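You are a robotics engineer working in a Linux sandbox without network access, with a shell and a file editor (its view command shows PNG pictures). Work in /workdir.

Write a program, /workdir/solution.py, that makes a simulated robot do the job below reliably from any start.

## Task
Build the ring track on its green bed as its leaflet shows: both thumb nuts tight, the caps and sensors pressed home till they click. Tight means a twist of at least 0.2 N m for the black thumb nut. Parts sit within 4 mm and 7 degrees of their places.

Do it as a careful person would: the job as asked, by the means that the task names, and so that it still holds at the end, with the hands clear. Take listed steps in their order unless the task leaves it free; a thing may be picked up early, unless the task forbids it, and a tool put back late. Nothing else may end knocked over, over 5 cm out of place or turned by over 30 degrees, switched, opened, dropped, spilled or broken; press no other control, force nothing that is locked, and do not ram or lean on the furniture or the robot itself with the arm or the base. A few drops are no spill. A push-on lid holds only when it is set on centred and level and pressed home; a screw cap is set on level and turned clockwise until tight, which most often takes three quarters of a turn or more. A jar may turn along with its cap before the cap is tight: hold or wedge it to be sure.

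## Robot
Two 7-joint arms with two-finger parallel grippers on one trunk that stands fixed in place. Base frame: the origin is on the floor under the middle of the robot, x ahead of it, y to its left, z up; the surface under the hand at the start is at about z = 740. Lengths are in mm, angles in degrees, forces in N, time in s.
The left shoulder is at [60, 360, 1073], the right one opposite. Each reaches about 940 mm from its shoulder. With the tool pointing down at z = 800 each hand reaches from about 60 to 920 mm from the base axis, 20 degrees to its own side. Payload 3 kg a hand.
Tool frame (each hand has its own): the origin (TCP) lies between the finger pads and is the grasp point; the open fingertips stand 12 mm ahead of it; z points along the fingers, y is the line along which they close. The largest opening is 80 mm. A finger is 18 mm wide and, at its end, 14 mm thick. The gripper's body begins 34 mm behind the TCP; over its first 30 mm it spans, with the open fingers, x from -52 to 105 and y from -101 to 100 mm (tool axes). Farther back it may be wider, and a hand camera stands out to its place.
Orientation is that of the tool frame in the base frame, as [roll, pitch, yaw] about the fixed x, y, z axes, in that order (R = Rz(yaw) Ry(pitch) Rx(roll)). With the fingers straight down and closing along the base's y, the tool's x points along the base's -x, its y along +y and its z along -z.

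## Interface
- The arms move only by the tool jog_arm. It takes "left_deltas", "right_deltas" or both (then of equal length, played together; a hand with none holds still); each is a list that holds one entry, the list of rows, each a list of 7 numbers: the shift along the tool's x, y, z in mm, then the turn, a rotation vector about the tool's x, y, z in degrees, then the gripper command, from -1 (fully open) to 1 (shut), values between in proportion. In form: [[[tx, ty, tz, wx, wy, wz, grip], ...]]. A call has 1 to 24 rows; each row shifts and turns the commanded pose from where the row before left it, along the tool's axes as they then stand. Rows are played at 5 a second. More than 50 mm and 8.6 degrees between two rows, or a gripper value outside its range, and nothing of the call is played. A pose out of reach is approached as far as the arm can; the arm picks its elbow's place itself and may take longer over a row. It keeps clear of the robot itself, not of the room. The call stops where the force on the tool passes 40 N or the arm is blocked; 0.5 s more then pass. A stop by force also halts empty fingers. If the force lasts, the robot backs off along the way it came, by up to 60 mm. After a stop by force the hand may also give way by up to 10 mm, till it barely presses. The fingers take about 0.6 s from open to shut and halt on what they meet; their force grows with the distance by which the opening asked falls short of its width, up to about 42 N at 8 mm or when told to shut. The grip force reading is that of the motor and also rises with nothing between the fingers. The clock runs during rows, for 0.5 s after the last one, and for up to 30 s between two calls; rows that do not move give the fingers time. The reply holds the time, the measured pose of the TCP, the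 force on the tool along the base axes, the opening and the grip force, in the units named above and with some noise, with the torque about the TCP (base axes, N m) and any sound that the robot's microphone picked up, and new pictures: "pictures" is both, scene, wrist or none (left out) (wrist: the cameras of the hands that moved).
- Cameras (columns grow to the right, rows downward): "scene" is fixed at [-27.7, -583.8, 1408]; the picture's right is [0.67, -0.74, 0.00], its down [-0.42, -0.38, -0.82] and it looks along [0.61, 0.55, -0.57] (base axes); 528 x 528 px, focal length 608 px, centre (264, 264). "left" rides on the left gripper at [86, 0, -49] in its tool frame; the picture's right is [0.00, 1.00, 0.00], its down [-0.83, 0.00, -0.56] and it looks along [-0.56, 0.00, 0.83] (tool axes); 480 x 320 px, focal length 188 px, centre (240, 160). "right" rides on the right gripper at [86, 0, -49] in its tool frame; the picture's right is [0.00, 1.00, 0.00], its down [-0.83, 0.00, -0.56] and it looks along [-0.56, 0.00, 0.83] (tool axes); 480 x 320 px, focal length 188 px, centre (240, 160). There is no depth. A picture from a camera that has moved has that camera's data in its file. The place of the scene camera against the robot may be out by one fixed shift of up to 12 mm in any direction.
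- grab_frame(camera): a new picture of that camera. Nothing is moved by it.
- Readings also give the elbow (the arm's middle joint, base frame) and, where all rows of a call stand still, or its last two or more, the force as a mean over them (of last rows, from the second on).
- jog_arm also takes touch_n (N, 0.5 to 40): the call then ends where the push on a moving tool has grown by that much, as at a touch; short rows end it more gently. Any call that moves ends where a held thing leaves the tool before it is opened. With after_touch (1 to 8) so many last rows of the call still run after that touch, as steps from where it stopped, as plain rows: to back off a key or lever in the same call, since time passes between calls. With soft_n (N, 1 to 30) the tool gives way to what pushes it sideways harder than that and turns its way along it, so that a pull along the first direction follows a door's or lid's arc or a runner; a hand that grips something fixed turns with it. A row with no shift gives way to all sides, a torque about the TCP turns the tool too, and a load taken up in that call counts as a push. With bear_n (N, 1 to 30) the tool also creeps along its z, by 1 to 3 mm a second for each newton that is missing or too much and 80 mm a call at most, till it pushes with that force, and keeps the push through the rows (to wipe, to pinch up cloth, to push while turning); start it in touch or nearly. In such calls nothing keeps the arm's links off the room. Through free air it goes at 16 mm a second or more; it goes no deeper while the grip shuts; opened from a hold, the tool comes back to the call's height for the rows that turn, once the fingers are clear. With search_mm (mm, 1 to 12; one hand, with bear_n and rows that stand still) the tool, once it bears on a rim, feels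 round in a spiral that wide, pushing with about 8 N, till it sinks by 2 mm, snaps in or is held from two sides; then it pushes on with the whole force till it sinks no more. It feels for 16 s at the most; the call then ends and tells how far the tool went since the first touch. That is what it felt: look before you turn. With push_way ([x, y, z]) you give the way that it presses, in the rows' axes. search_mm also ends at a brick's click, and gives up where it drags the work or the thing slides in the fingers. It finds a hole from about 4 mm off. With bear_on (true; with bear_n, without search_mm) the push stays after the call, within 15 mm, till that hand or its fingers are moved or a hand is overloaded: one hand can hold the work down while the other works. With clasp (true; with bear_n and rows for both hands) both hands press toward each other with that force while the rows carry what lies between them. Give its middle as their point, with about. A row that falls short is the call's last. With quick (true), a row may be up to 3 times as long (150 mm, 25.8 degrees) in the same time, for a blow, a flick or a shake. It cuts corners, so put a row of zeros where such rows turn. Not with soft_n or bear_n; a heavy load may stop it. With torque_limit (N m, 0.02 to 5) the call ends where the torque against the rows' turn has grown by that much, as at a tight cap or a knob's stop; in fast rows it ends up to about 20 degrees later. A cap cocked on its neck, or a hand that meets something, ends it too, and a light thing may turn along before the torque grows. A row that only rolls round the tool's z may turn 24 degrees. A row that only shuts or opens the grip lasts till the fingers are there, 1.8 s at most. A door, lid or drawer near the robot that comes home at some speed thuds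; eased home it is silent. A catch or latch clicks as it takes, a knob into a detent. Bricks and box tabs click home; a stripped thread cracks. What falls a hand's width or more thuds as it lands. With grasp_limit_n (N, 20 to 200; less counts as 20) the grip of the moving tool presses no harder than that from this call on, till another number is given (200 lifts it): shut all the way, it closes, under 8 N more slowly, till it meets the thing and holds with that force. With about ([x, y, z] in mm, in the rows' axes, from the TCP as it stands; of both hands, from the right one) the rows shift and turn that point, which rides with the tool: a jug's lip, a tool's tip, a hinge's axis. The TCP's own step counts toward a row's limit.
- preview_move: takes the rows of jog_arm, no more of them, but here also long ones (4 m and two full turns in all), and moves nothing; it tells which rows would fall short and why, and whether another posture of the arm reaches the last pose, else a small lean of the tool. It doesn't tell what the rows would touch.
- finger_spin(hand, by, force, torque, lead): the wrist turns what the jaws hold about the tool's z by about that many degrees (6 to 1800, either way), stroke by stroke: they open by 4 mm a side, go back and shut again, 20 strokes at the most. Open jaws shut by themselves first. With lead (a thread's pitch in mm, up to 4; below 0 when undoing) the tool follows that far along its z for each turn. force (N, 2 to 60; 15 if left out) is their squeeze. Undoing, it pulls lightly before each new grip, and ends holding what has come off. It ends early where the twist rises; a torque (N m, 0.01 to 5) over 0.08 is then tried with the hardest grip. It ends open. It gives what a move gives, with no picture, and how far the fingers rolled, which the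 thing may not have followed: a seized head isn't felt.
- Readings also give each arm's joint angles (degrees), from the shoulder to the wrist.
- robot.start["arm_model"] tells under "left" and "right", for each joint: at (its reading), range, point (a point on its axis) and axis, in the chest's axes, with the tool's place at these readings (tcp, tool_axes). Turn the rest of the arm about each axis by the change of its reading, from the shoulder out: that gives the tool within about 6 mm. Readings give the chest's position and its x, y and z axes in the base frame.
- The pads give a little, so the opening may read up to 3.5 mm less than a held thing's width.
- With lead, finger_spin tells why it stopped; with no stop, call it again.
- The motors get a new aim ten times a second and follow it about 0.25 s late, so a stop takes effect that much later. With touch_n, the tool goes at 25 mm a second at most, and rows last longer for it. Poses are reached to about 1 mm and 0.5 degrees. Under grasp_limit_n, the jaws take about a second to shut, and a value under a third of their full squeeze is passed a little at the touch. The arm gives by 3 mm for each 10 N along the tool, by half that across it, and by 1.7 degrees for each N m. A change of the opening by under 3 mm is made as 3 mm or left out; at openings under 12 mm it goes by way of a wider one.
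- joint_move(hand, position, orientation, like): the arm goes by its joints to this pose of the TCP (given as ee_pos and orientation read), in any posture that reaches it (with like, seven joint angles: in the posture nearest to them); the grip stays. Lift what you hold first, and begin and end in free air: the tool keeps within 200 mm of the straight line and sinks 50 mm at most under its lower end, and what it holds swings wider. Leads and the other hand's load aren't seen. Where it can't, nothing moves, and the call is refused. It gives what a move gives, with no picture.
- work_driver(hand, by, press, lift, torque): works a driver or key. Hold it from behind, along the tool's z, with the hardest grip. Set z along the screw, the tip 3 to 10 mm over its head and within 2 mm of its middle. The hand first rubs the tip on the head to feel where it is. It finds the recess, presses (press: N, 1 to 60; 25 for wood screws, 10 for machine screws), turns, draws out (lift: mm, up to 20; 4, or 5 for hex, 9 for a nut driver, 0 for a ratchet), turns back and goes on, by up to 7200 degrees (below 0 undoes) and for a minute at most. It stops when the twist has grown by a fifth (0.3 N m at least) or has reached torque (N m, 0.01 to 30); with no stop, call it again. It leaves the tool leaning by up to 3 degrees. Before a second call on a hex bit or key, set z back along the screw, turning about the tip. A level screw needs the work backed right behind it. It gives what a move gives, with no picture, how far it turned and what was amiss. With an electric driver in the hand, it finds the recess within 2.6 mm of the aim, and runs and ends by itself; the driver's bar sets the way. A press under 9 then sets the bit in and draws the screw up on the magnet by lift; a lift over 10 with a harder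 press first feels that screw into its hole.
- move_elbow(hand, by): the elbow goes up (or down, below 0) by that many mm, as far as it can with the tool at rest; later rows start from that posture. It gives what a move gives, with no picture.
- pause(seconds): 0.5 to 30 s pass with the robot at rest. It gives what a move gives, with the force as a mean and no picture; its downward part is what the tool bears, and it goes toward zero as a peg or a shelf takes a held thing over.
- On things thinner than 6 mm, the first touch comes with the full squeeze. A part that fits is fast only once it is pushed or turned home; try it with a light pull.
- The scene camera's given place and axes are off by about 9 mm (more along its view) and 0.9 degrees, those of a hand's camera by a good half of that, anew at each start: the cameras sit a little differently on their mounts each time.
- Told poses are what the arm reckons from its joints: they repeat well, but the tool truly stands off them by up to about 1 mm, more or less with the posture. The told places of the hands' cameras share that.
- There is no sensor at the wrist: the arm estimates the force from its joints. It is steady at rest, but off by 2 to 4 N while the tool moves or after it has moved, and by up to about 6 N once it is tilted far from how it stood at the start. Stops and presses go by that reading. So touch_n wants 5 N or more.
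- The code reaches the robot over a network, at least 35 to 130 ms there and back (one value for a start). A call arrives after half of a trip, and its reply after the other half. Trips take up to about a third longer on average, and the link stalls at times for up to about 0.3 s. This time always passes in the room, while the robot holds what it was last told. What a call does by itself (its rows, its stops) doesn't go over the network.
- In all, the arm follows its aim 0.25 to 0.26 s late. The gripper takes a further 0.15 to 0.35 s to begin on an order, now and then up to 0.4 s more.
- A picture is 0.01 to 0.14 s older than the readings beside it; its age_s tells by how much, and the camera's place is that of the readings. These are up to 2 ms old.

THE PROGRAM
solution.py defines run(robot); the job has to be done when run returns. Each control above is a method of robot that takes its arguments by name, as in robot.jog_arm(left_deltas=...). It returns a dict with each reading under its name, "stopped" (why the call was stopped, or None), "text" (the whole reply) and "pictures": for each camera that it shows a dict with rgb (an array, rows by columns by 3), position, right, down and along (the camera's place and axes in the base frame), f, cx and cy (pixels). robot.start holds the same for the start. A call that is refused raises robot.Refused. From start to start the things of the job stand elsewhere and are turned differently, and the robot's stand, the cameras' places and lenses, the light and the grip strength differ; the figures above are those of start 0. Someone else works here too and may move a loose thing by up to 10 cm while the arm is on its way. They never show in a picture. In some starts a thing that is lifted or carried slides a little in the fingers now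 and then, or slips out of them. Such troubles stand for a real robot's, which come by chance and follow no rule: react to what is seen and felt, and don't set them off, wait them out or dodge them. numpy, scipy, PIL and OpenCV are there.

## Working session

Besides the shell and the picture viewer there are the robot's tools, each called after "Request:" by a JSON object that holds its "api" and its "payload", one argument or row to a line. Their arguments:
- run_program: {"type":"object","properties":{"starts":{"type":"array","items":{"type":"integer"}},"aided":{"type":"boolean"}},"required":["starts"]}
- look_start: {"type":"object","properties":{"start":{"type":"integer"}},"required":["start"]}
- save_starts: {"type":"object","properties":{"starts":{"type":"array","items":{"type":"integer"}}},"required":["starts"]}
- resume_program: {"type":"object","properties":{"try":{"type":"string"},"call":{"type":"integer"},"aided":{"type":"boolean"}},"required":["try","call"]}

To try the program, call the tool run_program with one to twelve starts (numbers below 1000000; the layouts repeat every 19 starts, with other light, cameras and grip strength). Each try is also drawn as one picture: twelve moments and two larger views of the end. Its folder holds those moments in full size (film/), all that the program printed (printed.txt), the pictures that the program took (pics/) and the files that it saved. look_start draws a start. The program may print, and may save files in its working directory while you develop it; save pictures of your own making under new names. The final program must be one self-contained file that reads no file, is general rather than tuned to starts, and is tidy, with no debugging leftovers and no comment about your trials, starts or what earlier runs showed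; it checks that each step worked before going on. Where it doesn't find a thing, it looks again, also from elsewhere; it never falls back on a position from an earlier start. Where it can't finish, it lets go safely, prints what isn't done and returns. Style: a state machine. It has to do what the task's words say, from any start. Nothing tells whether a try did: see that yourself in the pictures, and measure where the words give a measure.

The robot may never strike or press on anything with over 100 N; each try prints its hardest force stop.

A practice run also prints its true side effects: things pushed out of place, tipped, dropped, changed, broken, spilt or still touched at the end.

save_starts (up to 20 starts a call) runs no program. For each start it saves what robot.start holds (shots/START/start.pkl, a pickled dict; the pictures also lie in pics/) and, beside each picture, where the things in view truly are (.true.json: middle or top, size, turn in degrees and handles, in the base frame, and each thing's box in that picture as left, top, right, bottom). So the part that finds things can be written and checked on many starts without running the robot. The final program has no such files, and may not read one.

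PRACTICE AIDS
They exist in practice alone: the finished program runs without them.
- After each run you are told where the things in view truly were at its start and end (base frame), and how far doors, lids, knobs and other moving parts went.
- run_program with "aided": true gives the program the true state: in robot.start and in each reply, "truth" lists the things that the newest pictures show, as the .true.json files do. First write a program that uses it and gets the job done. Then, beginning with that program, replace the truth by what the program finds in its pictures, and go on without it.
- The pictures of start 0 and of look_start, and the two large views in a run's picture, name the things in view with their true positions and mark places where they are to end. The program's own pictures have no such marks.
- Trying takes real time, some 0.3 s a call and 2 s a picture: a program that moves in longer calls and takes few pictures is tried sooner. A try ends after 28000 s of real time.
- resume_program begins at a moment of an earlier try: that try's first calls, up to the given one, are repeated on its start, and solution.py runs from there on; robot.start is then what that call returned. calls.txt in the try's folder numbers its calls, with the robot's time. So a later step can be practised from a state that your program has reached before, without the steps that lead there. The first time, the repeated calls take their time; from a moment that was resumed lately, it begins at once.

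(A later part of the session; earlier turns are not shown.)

View /workdir/v/a.png

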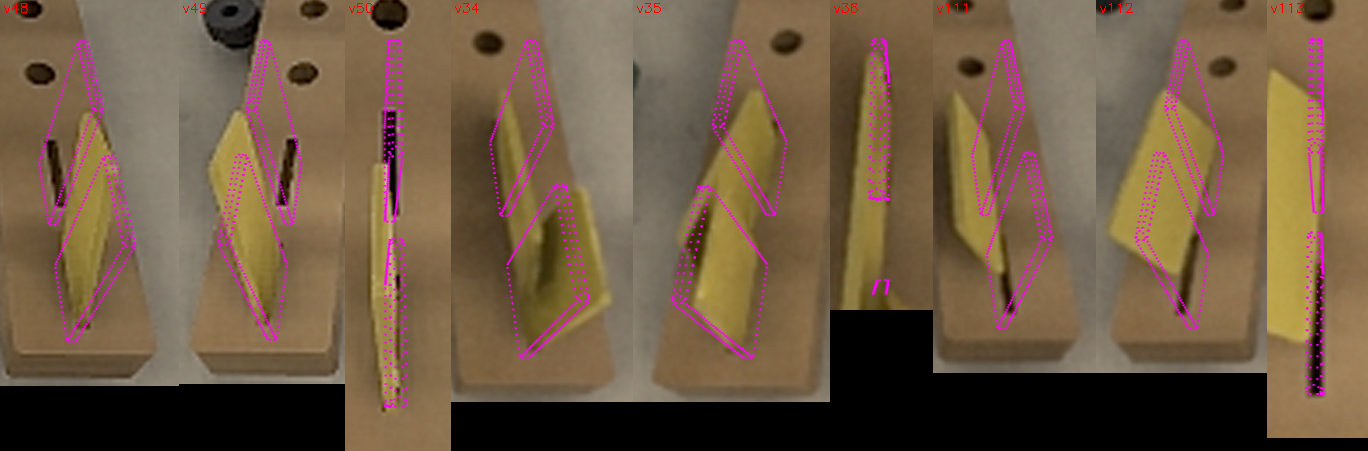

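```bash
cd /workdir && wc -l src/*.py && cat src/z_machine.py
```

```text
  193 src/a_geometry.py
  167 src/b_models.py
  296 src/c_vision.py
  250 src/d_finder.py
  173 src/e_arm.py
  223 src/f_plan.py
   56 src/g_steps.py
  121 src/h_world.py
  121 src/i_planner.py
  475 src/z_machine.py
 2075 total
# ----------------------------------------------------------------------------------------------
# The state machine
# ----------------------------------------------------------------------------------------------

NUT_TORQUES = (0.33, 0.33, 0.33, 0.33, 0.28, 0.25)
NUT_THREAD = 7.6
NUT_PITCH = 1.25
SNAP_FORCES = (15, 23, 30, 35)
MOST_TRIES = 14
BED_VIEWS = [(0, -20, 200, 0, 0), (0, -55, 125, 0, -18), (20, 0, 130, 50, 0), (0, 10, 140, 0, 18),
             (0, 0, 130, -80, 0)]
SURVEY_POINTS = [(-70, 80), (-220, 50), (-220, -170), (-70, -170), (80, -170), (230, -170),
                 (380, -170), (380, 60), (230, 60), (80, 80)]


class State(enum.Enum):
    """Each value names the Builder's method that does the state's work and returns the next."""
    FIND_BED = "find_bed"
    CALIBRATE = "calibrate"
    SURVEY = "survey"
    CHOOSE = "choose"
    SEARCH = "search"
    APPROACH = "approach"
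    GRASP = "grasp"
    LOOSEN = "loosen"
    LIFT = "lift"
    CARRY = "carry"
    SET_DOWN = "set_down"
    INSERT = "insert"
    TIGHTEN = "tighten"
    CHECK = "check"
    RECOVER = "recover"
    FINISH = "finish"
    END = None


class Stuck(Exception):
    """The job can't be brought any farther."""


class Builder:
    def __init__(self, robot):
        self.robot = robot
        self.arms = [Arm(robot, "left"), Arm(robot, "right")]
        self.steps = leaflet_steps()
        self.world = self.planner = self.plan = None
        self.final_move = False
        self.lost_at = []
        self.tries = collections.Counter()

    def run(self):
        state = State.FIND_BED
        while state is not State.END:
            try:
                state = getattr(self, state.value)()
            except (Blocked, self.robot.Refused) as trouble:
                print(f"{state.value}: {trouble}")
                state = State.RECOVER
            except Stuck as trouble:
                print(f"Giving up: {trouble}")
                state = State.FINISH

    # --- helpers ---

    @property
    def step(self):
        return next((step for step in self.steps if not step.done), None)

    @property
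    def needed(self):
        return collections.Counter(step.kind.name for step in self.steps if not step.done)

    @property
    def missing(self):
        return [name for name, count in self.needed.items() if len(self.world.stock(KINDS[name])) < count]

    def attempt(self, what, most=MOST_TRIES):
        """Count a try at something within the present step; returns how many went before."""
        self.tries[self.step, what] += 1
        if self.tries[self.step, what] > most:
            raise Stuck(f"too many tries to {what}")
        return self.tries[self.step, what] - 1

    def use(self, arm):
        for other in self.arms:
            if other is not arm and not other.parked:
                self.park(other)
        self.arm = arm
        return arm

    def park(self, arm):
        home = shift(300, 430 * arm.outward, 1030) @ DOWN
        if self.world:
            self.travel(arm, home)
        else:
            arm.move(home)
        arm.parked = True

    def travel(self, arm, goal):
        load = [self.plan.thing] if arm.holding else []
        solids = self.plan.loaded_hand if load else hand_solids(round(max(arm.width, arm.opening)))
        corners = self.world.obstacles(*load).route(arm, arm.aim, goal, solids)
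        if not corners:
            arm.out_of_reach.append(goal)
            raise OutOfReach(f"the {arm.side} arm has no clear way")
        arm.move(*corners)

    def look_at(self, points, yaw=0):
        """Pictures from above these points of the table (in the bed's frame)."""
        views, obstacles = [], self.world.obstacles()
        for x, y in points:
            options = []
            for inward, back, arm in itertools.product((0, 60, 120, 180), (0, 60, 120), self.arms):
                spot = carry(self.world.bed, (x - inward * np.sign(x), y - back, 180))
                tool = shift(*spot) @ turn(z=yaw) @ shift(x=30) @ DOWN
                options.append(((inward + back) / 20 + arm.parked + arm.strain(tool), (arm, tool)))
            best = cheapest(options, lambda option: 20 * obstacles.crowding(option[1], OPEN), 40)
            if best:
                arm, tool = best[1]
                self.use(arm).opening = OPEN
                with contextlib.suppress(OutOfReach):
                    self.travel(arm, tool)
                views.append(arm.look())
        return views

    def lose(self, *things):
        """These things aren't where they were thought to be."""
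        self.lost_at += [carry(inv(self.world.bed), thing.middle)[:2] for thing in things]
        self.world.loose = [thing for thing in self.world.loose if thing not in things]
        return State.SEARCH

    def off_place(self, pose):
        """Where the planned thing, with that pose, is from the present step's place."""
        return (carry(pose, self.plan.thing.kind.shape.middle)
                - carry(self.arm.bed @ self.step.place, self.step.kind.shape.middle))

    def let_go(self):
        """Open a little and draw back the way the hand came."""
        arm = self.arm
        if arm.opening == 0:
            arm.open(arm.width + 9)
        arm.move(shift(*40 * arm.bed[:3, :3] @ self.plan.way) @ arm.aim, step=15)

    def measure_grip(self, doubt=0.04):
        """Look at how the part sits in the fingers now. Returns the picture and how sure that is."""
        plan, view = self.plan, self.arm.look()
        if not self.arm.holding:
            raise Blocked(f"the {plan.thing.kind.name} slipped out")
        finder = Finder([view], self.world.things(plan.thing))
        sure, held = finder.in_hand(plan.thing.kind, inv(plan.grip), inv(plan.first_grip), doubt)
        plan.grip = inv(held)
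        return view, sure

    # --- getting to know the bench ---

    def find_bed(self):
        shift_x = (0, 120, -60)[self.attempt("find the bed", 3)]
        views = []
        for arm in self.arms:
            arm.move(shift(300 + shift_x, 200 * arm.outward, 1080) @ DOWN)
            views.append(arm.look())
            learn_table_tone(views[-1:], shift(z=TABLE_Z), (450, -250), (750, 250))
        bed = find_bed(views)
        for arm in self.arms:
            arm.bed = bed
        return State.FIND_BED if bed is None else State.CALIBRATE

    def calibrate(self):
        for arm in reversed(self.arms):
            side, views = self.use(arm).outward, []
            inward = unit((arm.shoulder - arm.bed[:3, 3]) * (1, 1, 0))
            for x, y, z, yaw, lean in BED_VIEWS:
                tool = shift(*carry(arm.bed, (x * side, y, z))) @ turn(z=yaw * side) @ DOWN @ turn(y=lean)
                back = min(range(0, 241, 20), key=lambda by: by / 50 + arm.strain(shift(*by * inward) @ tool))
                with contextlib.suppress(OutOfReach):
                    arm.move(shift(*back * inward) @ tool)
                views.append(arm.look())
            arm.move(views[0].tool)
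            learn_table_tone(views, arm.bed, (-200, -150), (200, 130))
            bed = find_bed(views)
            mount, bed, share = calibrate(views, arm.bed if bed is None else bed)
            if share < 0.45:
                return State.FIND_BED
            arm.camera.mount, arm.bed = mount, bed
        if gap(*(arm.bed for arm in self.arms))[0] > 4:
            return State.FIND_BED
        self.world = World(self.arm.bed)
        self.planner = Planner(self.world, self.arms, self.steps)
        return State.SURVEY

    def survey(self):
        views = self.look_at(SURVEY_POINTS, (0, 20, -20, 0)[self.attempt("survey the bench", 4)])
        if not self.world.find_fixtures(views):
            return State.SURVEY
        self.world.find_parts(views, self.needed, strayed=False, enough=0.45)
        self.world.find_clutter(views)
        return State.SEARCH if self.missing else State.CHOOSE

    def search(self):
        """Look round where things were lost, or else over the whole bench, each time turned anew."""
        world, step, nearby, rounds = self.world, self.step, bool(self.lost_at), 0
        if nearby:
            self.attempt("find a part again", 30)
            x, y = self.lost_at[-1]
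            views = self.look_at([(x - 60, y - 50), (x + 60, y - 50), (x, y + 40)])
            self.lost_at.pop()
        else:
            rounds = self.attempt("find the missing parts", 5)
            views = self.look_at(SURVEY_POINTS, (25, -25, 50, -50, 0)[rounds])
        self.lose(*world.moved(views))
        world.find_at(views, step.kind, [world.bed @ step.place], self.needed[step.kind.name], 0.5)
        world.find_parts(views, self.needed, strayed=True, enough=0.5 - 0.03 * rounds)
        world.find_clutter(views)
        if not self.missing:
            self.lost_at = []
        return State.SEARCH if self.missing and (nearby or self.lost_at) else State.CHOOSE

    # --- deciding what to move ---

    def choose(self):
        step = self.step
        if step is None:
            return State.FINISH
        if not self.world.stock(step.kind):
            return State.SEARCH
        early = self.attempt(f"plan for the {step.name}", 60) < 20
        room = early and self.planner.make_room(step)
        direct = not room and self.planner.place(step)
        self.plan, self.final_move = room or direct or self.planner.prepare(step), bool(direct)
        if not self.plan:
            if self.attempt(f"find a way to take the {step.name}", 3) != 1:
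                return self.lose(*self.world.stock(step.kind))
            self.world.clutter = []
            return State.CHOOSE
        self.use(self.plan.arm)
        return State.APPROACH if self.within_reach(self.plan) else State.CHOOSE

    def hover_height(self):
        return self.step.travel + 20 if self.final_move else 30

    def within_reach(self, plan):
        """Ask the arm whether it can go all the way; what it can't is barred from later plans."""
        arm, above = plan.arm, shift(z=75) @ plan.pick
        there = self.world.obstacles().route(arm, arm.aim, above, hand_solids(plan.opening))
        if not there or not arm.reaches(there + [plan.pick]):
            arm.out_of_reach.append(plan.pick)
            return False
        onward = self.world.obstacles(plan.thing).route(
            arm, shift(z=35) @ plan.pick, plan.place(self.hover_height()), plan.loaded_hand)
        if not onward or not arm.reaches(there + [plan.pick] + onward + [plan.place()]):
            arm.out_of_reach.append(plan.place())
            return False
        return True

    # --- moving a part ---

    def approach(self):
        """Come down over the part, and see that it and its neighbours are still there.

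        Where these close looks have twice been gainsaid by wider ones, the fingers decide."""
        arm, plan, thing, views = self.arm, self.plan, self.plan.thing, []
        wary = self.attempt("come down on a part", 15) % 3 < 2
        arm.opening = plan.opening
        self.travel(arm, shift(z=75) @ plan.pick)
        for height in (75, 30):
            arm.move(shift(z=height) @ plan.pick, step=25)
            views.append(arm.look())
            finder, before, expected = Finder(views, self.world.things(thing)), thing.pose, plan.pick
            spread = self.world.spread_of(thing)
            sure, pose = finder.follow(thing.kind, thing.pose, spread)
            if thing.strayed and len(views) > 1:
                spot = shift(*thing.middle[:2], thing.corners[:, 2].min()) @ turn(z=heading(pose[:3, 0]))
                other = finder.settle_anyhow(thing.kind, spot)
                sure, pose = other if other[0] > sure + 0.03 else (sure, pose)
                thing.strayed = False
            if sure > 0.35 and finder.refine(views[-1:], thing.kind, pose, spread, (2, 1.5))[0] > 0.17:
                thing.pose = pose
            elif wary:
                return self.lose(thing)
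            moved = wary and self.world.moved(views[-1:])
            if moved:
                return self.lose(*moved)
            if (angle_between(before[2, :3], thing.pose[2, :3]) > 8 or gap(expected, plan.pick)[1] > 30
                    or self.world.obstacles(thing).clearance(hand_solids(plan.opening), plan.pick) < 0):
                return State.CHOOSE
        del self.tries[self.step, "come down on a part"]
        return State.GRASP

    def grasp(self):
        arm, plan = self.arm, self.plan
        self.attempt("take a part", 30)
        flat = np.ptp(plan.thing.corners[:, 2]) < 6
        arm.feel([shift(z=20) @ plan.pick, shift(z=-5 * flat) @ plan.pick], 2 if flat else 4,
                 touch_n=6 if flat else 10)
        if gap(arm.pose, plan.pick)[0] < 5:
            arm.open(0)
            if arm.holding and abs(arm.width - plan.width) < 4 + abs(plan.skew) / 5:
                on_stud = self.step.threaded and norm(self.off_place(plan.thing.pose)[:2]) < 4
                return State.LOOSEN if on_stud and self.final_move else State.LIFT
            arm.open(plan.opening)
        arm.move(shift(z=50) @ arm.aim, step=15)
        return self.lose(plan.thing)

    def lift(self):
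        """Lift the part; one that is part way on is drawn off the way it goes on."""
        arm, step, by = self.arm, self.step, 35 * UP
        if norm(self.off_place(self.plan.thing.pose)) < 20:
            by = (step.travel + 10) * arm.bed[:3, :3] @ step.way
        arm.move(shift(*by) @ arm.aim, step=15)
        return State.CARRY

    def carry(self):
        """Bring the part over its goal; where it has slid too far for that, lay it down."""
        arm, plan = self.arm, self.plan
        unseen = self.measure_grip()[1] < 0.3 and self.attempt("see the held part", 30) == 0
        if unseen or not self.grip_suits():
            return self.put_aside()
        self.travel(arm, plan.place(self.hover_height()))
        return State.INSERT if self.final_move else State.SET_DOWN

    def grip_suits(self):
        """Whether the part can go to its goal as it now sits in the fingers."""
        plan, tool = self.plan, self.plan.place()
        if self.final_move and self.step.threaded:
            if norm(plan.grip[:2, 3]) > 1.5 or norm(lean_of(tool)) > 3:
                return False
        obstacles = self.world.obstacles(plan.thing)
        return (self.arm.strain(tool) < math.inf
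                and obstacles.clearance(hand_solids(round(plan.width)), tool) > -1)

    def put_aside(self):
        """Carry the held part to a free spot, to take it anew from there."""
        self.attempt("put a part aside")
        plan = self.planner.lay_down(self.plan)
        if plan:
            self.plan, self.final_move = plan, False
        self.travel(self.arm, self.plan.place(self.hover_height()))
        return State.INSERT if self.final_move else State.SET_DOWN

    def set_down(self):
        arm, plan = self.arm, self.plan
        self.measure_grip()
        arm.feel([plan.place(20), plan.place(-8)], 3, touch_n=6)
        plan.thing.pose = self.world.bed @ plan.goal
        self.let_go()
        return self.lose(plan.thing)

    # --- fitting a part ---

    def aim_at_base(self, view):
        """The tool's pose with the part at its place, by where the picture shows what it sits on."""
        plan, base = self.plan, self.world.named(self.step.base)
        held = Thing(plan.thing.kind, view.tool @ inv(plan.grip))
        expected = self.arm.bed @ inv(self.world.bed) @ base.pose
        finder = Finder([view], self.world.things(base, plan.thing) + [held])
        sure, pose = finder.refine([view], base.kind, expected, IN_PLACE, (3, 2, 1.5))
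        trusted = sure > 0.45 and gap(pose, expected)[0] < 3
        return pose @ inv(expected) @ plan.place() if trusted else plan.place()

    def insert(self):
        """Line the part up, lower it by feel, and see that it has gone on before letting go."""
        arm, plan, step = self.arm, self.plan, self.step
        self.measure_grip()
        if self.attempt(f"fit the {step.name}") % 3 == 2 or not self.grip_suits():
            return self.put_aside()
        arm.move(plan.place(step.travel + 7), step=20)
        seat = self.aim_at_base(self.measure_grip()[0])
        out = arm.bed[:3, :3] @ step.way
        rest = NUT_THREAD if step.threaded else 0

        def height():
            return (arm.pose[:3, 3] - seat[:3, 3]) @ out - rest

        arm.felt_home = False
        arm.feel([shift(*(step.travel + 3) * out) @ seat, shift(*(rest - 3) * out) @ seat], 2, touch_n=6)
        if height() > 3:
            arm.bear(8, -out, min(24, 5 + int(height() / 3)))
        if height() > (1.3 if rest else 3.5):
            arm.bear(10, -out, search_mm=1.5 if rest else 3)
        if step.snaps and height() < 5:
            self.press_home()
        if not arm.felt_home:
            self.measure_grip(0.25 if abs(height()) < 3 else 0.04)
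            if norm(self.off_place(arm.pose @ inv(plan.grip))) > rest + np.clip(step.travel - 12, 4.5, 10):
                arm.move(shift(*(self.hover_height() - height()) * out) @ arm.aim, step=10)
                return State.CARRY
        if rest:
            return State.TIGHTEN
        self.let_go()
        return State.CHECK

    def press_home(self):
        for force in SNAP_FORCES:
            if not self.arm.felt_home:
                self.arm.bear(force, self.arm.bed[:3, :3] @ self.step.push, 8)

    def tighten(self):
        """Run the nut down the whole of its thread, till the twist asked for is reached."""
        arm, rolled = self.arm, 0.0
        for torque in NUT_TORQUES:
            stop = arm.spin(by=1800, force=40, torque=torque, lead=NUT_PITCH)
            rolled += arm.reply["fingers rolled"]
            arm.felt_home = "torque asked for" in stop and rolled / 360 * NUT_PITCH > NUT_THREAD - 2.5
            if arm.felt_home:
                break
        self.let_go()
        return State.CHECK

    def loosen(self):
        """Take a nut that didn't go home off its stud again."""
        self.attempt(f"undo the {self.step.name}", 10)
        self.arm.spin(by=-1800, force=40, torque=1, lead=-NUT_PITCH)
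        return State.LIFT if self.arm.holding else State.LOOSEN

    def check(self):
        """See that the part sits at its place, with the hand clear."""
        arm, step, thing = self.arm, self.step, self.plan.thing
        views = [arm.look()]
        arm.opening = 60
        arm.move(shift(z=25) @ arm.aim)
        views.append(arm.look())
        goal = arm.bed @ self.plan.goal
        sure, pose = Finder(views, self.world.things(thing)).refine(views, step.kind, goal, SEATED)
        thing.pose = self.world.bed @ step.place
        seen_home = sure > 0.35 and np.less(gap(pose, goal), (3.5, 6)).all()
        if not (arm.felt_home if step.snaps or step.threaded else seen_home):
            return self.lose(thing)
        print(f"The {step.name} is in place.")
        self.world.loose.remove(thing)
        self.world.fast.append(thing)
        step.done = True
        for each in self.arms:
            each.felt_home, each.out_of_reach = False, []
        return State.CHOOSE

    # --- trouble, and the end ---

    def recover(self):
        arm = self.arm
        self.attempt("get past a stop")
        if not self.world:
            return State.FIND_BED
        if not self.world.named("rack"):
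            return State.SURVEY
        if arm.opening == 0:
            arm.open(0)
            if not arm.holding:
                self.plan.thing.pose = arm.pose @ inv(self.plan.grip)
                self.lose(self.plan.thing)
                arm.open(20)
        arm.move(shift(z=20) @ arm.aim, step=10)
        return State.CARRY if arm.holding else State.SEARCH if self.lost_at else State.CHOOSE

    def finish(self):
        """Lay down what is still held, take the hand clear of the work, and tell how things stand."""
        arm = self.arm
        with contextlib.suppress(Blocked, self.robot.Refused):
            aside = arm.holding and self.planner.lay_down(self.plan)
            if aside:
                self.plan = aside
                self.travel(arm, aside.place(30))
        with contextlib.suppress(Blocked, self.robot.Refused):
            if arm.holding:
                arm.feel([shift(z=-200) @ arm.aim], 4, touch_n=6)
                self.let_go()
            if self.world:
                self.look_at([(0, -170)])
        undone = [step.name for step in self.steps if not step.done]
        print("Not done: " + ", ".join(undone) if undone else "The ring track is built.")
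        return State.END


def run(robot):
    Builder(robot).run()
```

```bash
cd /workdir && cat src/a_geometry.py src/b_models.py
```

```text
import collections
import contextlib
import copy
import enum
import functools
import itertools
import math
import operator
import re
from dataclasses import dataclass, replace

import cv2
import numpy as np
from scipy import ndimage
from scipy.spatial.transform import Rotation

# ----------------------------------------------------------------------------------------------
# Poses (4 x 4 matrices, mm and degrees)
# ----------------------------------------------------------------------------------------------

UP = np.array([0.0, 0.0, 1.0])
inv = np.linalg.inv
norm = np.linalg.norm
by_first = operator.itemgetter(0)


def shift(x=0.0, y=0.0, z=0.0):
    pose = np.eye(4)
    pose[:3, 3] = x, y, z
    return pose


def turn(x=0.0, y=0.0, z=0.0):
    """The turn by a rotation vector."""
    pose = np.eye(4)
    pose[:3, :3] = cv2.Rodrigues(np.radians([x, y, z]))[0]
    return pose


def nudge(six):
    return shift(*six[:3]) @ turn(*six[3:])


def carry(pose, points):
    return np.asarray(points, float) @ pose[:3, :3].T + pose[:3, 3]


def turn_of(pose):
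    return Rotation.from_matrix(pose[:3, :3]).as_rotvec(degrees=True)


def heading(vector):
    return math.degrees(math.atan2(vector[1], vector[0]))


def wrap(angle, period=360.0):
    return (angle + period / 2) % period - period / 2


def angle_between(a, b):
    return math.degrees(math.atan2(norm(np.cross(a, b)), np.dot(a, b)))


def unit(vectors):
    return vectors / np.maximum(norm(vectors, axis=-1, keepdims=True), 1e-9)


def gap(a, b):
    """Distance and angle between two poses."""
    return norm(a[:3, 3] - b[:3, 3]), norm(turn_of(inv(a) @ b))


# ----------------------------------------------------------------------------------------------
# Shapes
# ----------------------------------------------------------------------------------------------

class Solid:
    """A convex body between two rings of points. A mark is a flat one: a hole in a face."""

    def __init__(self, low, high, paint, mark=False):
        self.low, self.high, self.paint, self.mark = low, high, paint, mark
        self.corners = np.vstack([low, high])
        self.middle = self.corners.mean(0)
        cap = np.cross(low[len(low) // 3] - low[0], low[-(len(low) // 3)] - low[0])
        sides = np.cross(np.roll(low, -1, 0) - low, high - low)
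        self.normals = unit(np.vstack([sides, -cap, cap]))
        self.offsets = (self.normals * np.vstack([low, low[0], high[0]])).sum(1)

    def moved(self, pose):
        return Solid(carry(pose, self.low), carry(pose, self.high), self.paint, self.mark)

    def edges(self):
        """Each edge as its two ends and the normals of its two faces."""
        count = len(self.low)
        for i in range(count):
            after = (i + 1) % count
            if self.mark:
                yield self.high[i], self.high[after], self.normals[-1], self.normals[-1] * 0.5
                continue
            yield self.high[i], self.high[after], self.normals[i], self.normals[-1]
            yield self.low[i], self.low[after], self.normals[i], self.normals[-2]
            yield self.low[i], self.high[i], self.normals[i], self.normals[(i - 1) % count]

    def points(self):
        """Points strewn along its edges."""
        return np.vstack([np.linspace(a, b, min(math.ceil(norm(b - a) / 4), 60), endpoint=False)
                          for a, b, _, _ in self.edges()])

    def distance(self, points):
        """A lower bound of the points' distance; below zero inside."""
        return (points @ self.normals.T - self.offsets).max(1)

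    def hides(self, eye, points, margin):
        """Whether this body, grown by margin, lies between the eye and each point."""
        outside = self.normals @ eye - self.offsets - margin
        rate = (points - eye) @ self.normals.T
        rate[np.abs(rate) < 1e-9] = 1e-9
        crossing = -outside / rate
        enter = np.where(rate < 0, crossing, 0).max(1)
        leave = np.where(rate > 0, crossing, 1).min(1)
        return enter < leave


def prism(outline, bottom, top, paint, taper=1.0, mark=False):
    outline = np.array(outline, float)
    middle = outline.mean(0)
    upper = middle + (outline - middle) * taper
    level = np.ones(len(outline))
    return Solid(np.c_[outline, bottom * level], np.c_[upper, top * level], paint, mark)


def rectangle(x0, x1, y0, y1, radius=0.0):
    corners = [(x1 - radius, y1 - radius), (x0 + radius, y1 - radius),
               (x0 + radius, y0 + radius), (x1 - radius, y0 + radius)]
    if not radius:
        return corners
    return [(x + radius * math.cos(a), y + radius * math.sin(a))
            for k, (x, y) in enumerate(corners)
            for a in np.radians(90 * k + np.arange(0, 91, 30))]


def circle(diameter, x=0.0, y=0.0):
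    angles = np.radians(np.arange(0, 360, 15))
    return np.c_[x + diameter / 2 * np.cos(angles), y + diameter / 2 * np.sin(angles)]


def box(x0, x1, y0, y1, bottom, top, paint=None, radius=0.0):
    return prism(rectangle(x0, x1, y0, y1, radius), bottom, top, paint)


def block(length, width, bottom, top, paint=None, radius=0.0):
    return box(-length / 2, length / 2, -width / 2, width / 2, bottom, top, paint, radius)


def rod(diameter, bottom, top, paint=None, x=0.0, y=0.0, taper=1.0):
    return prism(circle(diameter, x, y), bottom, top, paint, taper)


def hole(outline, height):
    return prism(outline, height - 0.01, height, "hole", mark=True)


class Shape:
    """Solids that move together, with points strewn along their edges."""

    SPACING = 2.0

    def __init__(self, solids, creases=True):
        self.solids = list(solids)
        self.bodies = [solid for solid in self.solids if not solid.mark]
        self.corners = np.vstack([solid.corners for solid in self.bodies])
        self.middle = (self.corners.min(0) + self.corners.max(0)) / 2
        self.radius = norm(self.corners - self.middle, axis=1).max()
        rows = []
        for solid in self.solids:
            for a, b, one, other in solid.edges():
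                count = math.ceil(norm(b - a) / self.SPACING)
                step = (b - a) / count
                rows += [np.r_[a + (k + 0.5) * step, step, one, other] for k in range(count)]
        self.points, self.steps, self.one, self.other = np.split(np.array(rows), 4, axis=1)
        self.sharp = creases & ((self.one * self.other).sum(1) < 0.75)

    def seen_from(self, eye):
        """Indices of the edge points that show from the eye."""
        sight = eye - self.points
        one, other = (self.one * sight).sum(1) > 0, (self.other * sight).sum(1) > 0
        shown = np.flatnonzero((one ^ other) | (one & other & self.sharp))
        for solid in self.bodies:
            shown = shown[~solid.hides(eye, self.points[shown], -0.1)]
        return shown


# ----------------------------------------------------------------------------------------------
# The kit, as its leaflet shows it. The bed's frame lies on the table under its middle: x along
# the bed to the right, y toward the leaflet.
# ----------------------------------------------------------------------------------------------

TABLE_Z = 740.0
SLANT = 12.0
SLANT_UP = turn(y=SLANT)[:3, 2]


def socket(x, base, length):
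    """A slanted socket for a leaf spring that stands on a face (or hangs from it: length < 0)."""
    mouth = carry(shift(x, 0, base) @ turn(y=SLANT), block(14, 40.6, length - 1, length).high)
    foot = mouth - np.outer((mouth[:, 2] - base) / SLANT_UP[2], SLANT_UP)
    return Solid(foot, mouth, "dark") if length > 0 else Solid(mouth, foot, "dark")


BED = Shape([block(222.8, 62.8, 0, 18, "green", 4), block(14, 14, 18, 74.7, "dark"),
             rod(8, 18, 46, "steel", -94), rod(8, 18, 46, "steel", 94),
             socket(-60.8, 18, 28.8), socket(45.2, 18, 28.8)]
            + [solid for x in (-70, 70) for y in (-39.7, 39.7)
               for solid in (box(x - 10, x + 10, y - 8.3, y + 8.3, 0, 3.3, "green"),
                             rod(9, 3.3, 6.5, "dark", x, y))])
BED_OUTLINE = Shape([solid for solid in BED.solids if solid.paint == "green"], creases=False)
RACK = Shape([block(45, 186, 0, 22, "wood", 2), hole(circle(12, 0, 29), 22),
              hole(circle(12, 0, 72), 22)])
RACK_SLOTS = [shift(0, -71, 6), shift(0, -23, 6)]
COIL = Shape([block(37.6, 37.6, 0, 3, "dark", 2), block(34, 34, 3, 37, "copper", 4),
              block(37.6, 37.6, 37, 40, "dark", 2), hole(rectangle(-7.5, 7.5, -7.5, 7.5), 40)])
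SPRING = Shape([block(3, 30, 0, 65.5, "yellow"),
                Solid(block(3, 30, 0, 65.5).high, block(1.4, 27, 0, 68).high, "yellow")])
WEIGHT = Shape([rod(29.2, 0, 18, "brass"), hole(circle(9), 18),
                hole(circle(9), 0).moved(turn(x=180))])
CAP = Shape([rod(17.6, 0, 9, "dark"), rod(17.6, 9, 12.6, "dark", taper=0.84),
             hole(circle(8), 0).moved(turn(x=180))])
CARRIER = Shape([block(139.4, 41.4, 18.3, 27.3, "red"), socket(-53, 18.3, -17.3),
                 socket(53, 18.3, -17.3), box(-17.6, 3.6, -12.5, 12.5, 4.5, 18.3, "dark"),
                 rod(8, 27.3, 54.5, "steel", -36, 10), rod(8, 27.3, 54.5, "steel", 36, 10)])


def through(outline, height):
    """The two mouths of a hole through a plate."""
    mirrored = (np.array(outline) * [1, -1])[::-1]
    return [hole(outline, height), hole(mirrored, 0).moved(turn(x=180))]


CHUTE = Shape([block(220, 44, 0, 9.6, "grey"), rod(6, 9.6, 20, "steel", 97.5, -12),
               rod(6, 9.6, 20, "steel", 97.5, 12)]
              + through(circle(8.2, -38, 10), 9.6) + through(circle(8.2, 34, 10), 9.6))
RAIL = Shape([block(184.4, 40, 0, 9, "blue", 3)]
             + through(circle(8.2, -28.5, 10), 9) + through(circle(8.2, 43.5, 10), 9)
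             + through(circle(11.6, -78.5, -8), 9) + through(circle(11.6, 78.5, -8), 9)
             + through(rectangle(-59.5, 59.5, -12.7, -9), 9))
NUT = Shape([rod(15, 0, 8, "dark"), rod(25.4, 8, 17.5, "dark")] + through(circle(8), 17.5))
STOP = Shape([block(22, 42, 0, 13.8, "white", 2)]
             + through(circle(6, 0, -12), 13.8) + through(circle(6, 0, 12), 13.8))
SENSOR = Shape([rod(11.8, 0, 8, "steel"), rod(16, 8, 28, "orange"), rod(7.7, 28, 33, "dark")])
ROLLER = Shape([rod(23.5, 0, 14, "dark"), hole(circle(10), 14)])
LEAFLET = Shape([Solid(box(-210, 210, 0, 190, 0, 1).low, box(-210, 210, 132, 140, 0, 265).high, None)])

# The bench that the bed is bolted to: its free top, and the pillar, the back board and the
# neighbouring workplace that stand round it.
BENCH_LOW, BENCH_HIGH = (-356, -213), (490, 300)
SURROUNDS = Shape([box(-600, -375, -20, 500, -50, 700), box(-400, 800, 362, 450, 0, 700),
                   box(520, 800, 125, 400, 0, 280), box(570, 800, -225, 125, 0, 70)])


@dataclass(eq=False)
class Kind:
    """A kind of part.

    twins are the moves that leave it as it is, and ways_up the turns with which it can lie, from
    the usual one to the farthest from that. A pinch is a place for the TCP, closing along y, with
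    its width and cost; handles are pinches that will do only to move the part aside."""
    name: str
    shape: Shape
    paint: str
    twins: list
    ways_up: list
    pinches: list = ()
    handles: list = ()

    @property
    def long(self):
        return self.shape.radius > 60

    @property
    def round(self):
        return len(self.twins) > 8

    def tilt_between(self, a, b):
        """By how much it has to be tipped to get from one pose to the other."""
        return min(angle_between((a @ twin)[2, :3], b[2, :3]) for twin in self.twins)

    def lying(self, spot, way_up):
        """Its pose when it lies that way up, with its middle over the spot."""
        corners = carry(way_up, self.shape.corners)
        x, y, _ = carry(way_up, self.shape.middle)
        return spot @ shift(-x, -y, -corners[:, 2].min()) @ way_up


@dataclass(eq=False)
class Thing:
    """A thing on the bench. One that has strayed may lie any way up, or askew on something."""
    kind: Kind
    pose: np.ndarray
    strayed: bool = False

    @property
    def middle(self):
        return carry(self.pose, self.kind.shape.middle)

    @property
    def corners(self):
        return carry(self.pose, self.kind.shape.corners)


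def bodies_of(things):
    return [(solid, thing.pose) for thing in things for solid in thing.kind.shape.bodies]


def spins(step, height=None):
    """Turns about z; with a height, also those of a part that high when it is turned over."""
    twins = [turn(z=angle) for angle in range(0, 360, step)]
    return twins + ([shift(z=height) @ turn(x=180) @ twin for twin in twins] if height else [])


def pinches_at(distances, height, width):
    """Pinches across a long part, at these distances to either side of its middle."""
    return [(shift(x, 0, height), width, 6 * (x / 100) ** 2 + abs(x) / 50)
            for x in sorted({side * distance for distance in distances for side in (-1, 1)})]


def fixture(name, shape, paint=None):
    return Kind(name, shape, paint, [UPRIGHT], [UPRIGHT])


UPRIGHT, OVER, ON_SIDE, ON_EDGE = turn(), turn(x=180), turn(y=90), turn(x=90)
KINDS = {kind.name: kind for kind in [
    Kind("coil", COIL, "copper", spins(90, 40), [UPRIGHT, ON_SIDE], [(shift(z=37), 38, 0)]),
    Kind("spring", SPRING, "yellow", spins(180), [ON_SIDE],
         [(shift(z=59) @ turn(z=90), 3, 0), (shift(z=57), 30, 6), (shift(z=47), 30, 8)],
         [(shift(z=height), 30, 0) for height in (34, 22, 10)]),
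    Kind("weight", WEIGHT, "brass", spins(15, 18), [UPRIGHT, ON_SIDE], [(shift(z=16), 29, 0)],
         [(shift(z=9) @ turn(x=90), 18, 3)]),
    Kind("cap", CAP, "dark", spins(15), [UPRIGHT, ON_SIDE, OVER], [(shift(z=5), 17.5, 0)],
         [(shift(z=6.3) @ turn(x=90), 12.6, 3)]),
    Kind("carrier", CARRIER, "red", [UPRIGHT], [UPRIGHT, ON_EDGE, turn(x=-90), turn(x=134)],
         pinches_at(range(0, 60, 14), 27, 42),
         [(shift(x, 10, 44) @ turn(z=90), 8, 5) for x in (-36, 36)]),
    Kind("chute", CHUTE, "grey", [UPRIGHT], [UPRIGHT],
         pinches_at(range(0, 61, 15), 5, 44), pinches_at((75, 88, 100), 5, 44)),
    Kind("rail", RAIL, "blue", [UPRIGHT], [UPRIGHT, OVER],
         pinches_at(range(0, 61, 15), 5, 40), pinches_at((72, 83), 5, 40)),
    Kind("nut", NUT, "dark", spins(15), [UPRIGHT, turn(y=57), ON_SIDE, OVER],
         [(shift(z=14), 25.5, 0)], [(shift(z=8.7) @ turn(x=90), 17.5, 3)]),
    Kind("stop", STOP, "white", spins(180, 13.8), [UPRIGHT, ON_SIDE, ON_EDGE],
         [(shift(z=6.9), 42, 0), (shift(z=6.9) @ turn(z=90), 22, 0.5)],
         [(shift(z=6.9) @ turn(x=90), 13.8, 3)]),
    Kind("sensor", SENSOR, "orange", spins(15), [ON_SIDE, UPRIGHT],
         [(shift(z=24), 15.6, 1), (shift(z=18), 15.6, 0)],
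         [(shift(z=16.5) @ turn(x=90), 33, 3), (shift(z=10), 15.6, 0)]),
    Kind("roller", ROLLER, "dark", spins(15), [UPRIGHT]),
    fixture("bed", BED, "green"), fixture("rack", RACK, "wood"), fixture("leaflet", LEAFLET),
    fixture("surrounds", SURROUNDS)]}
```

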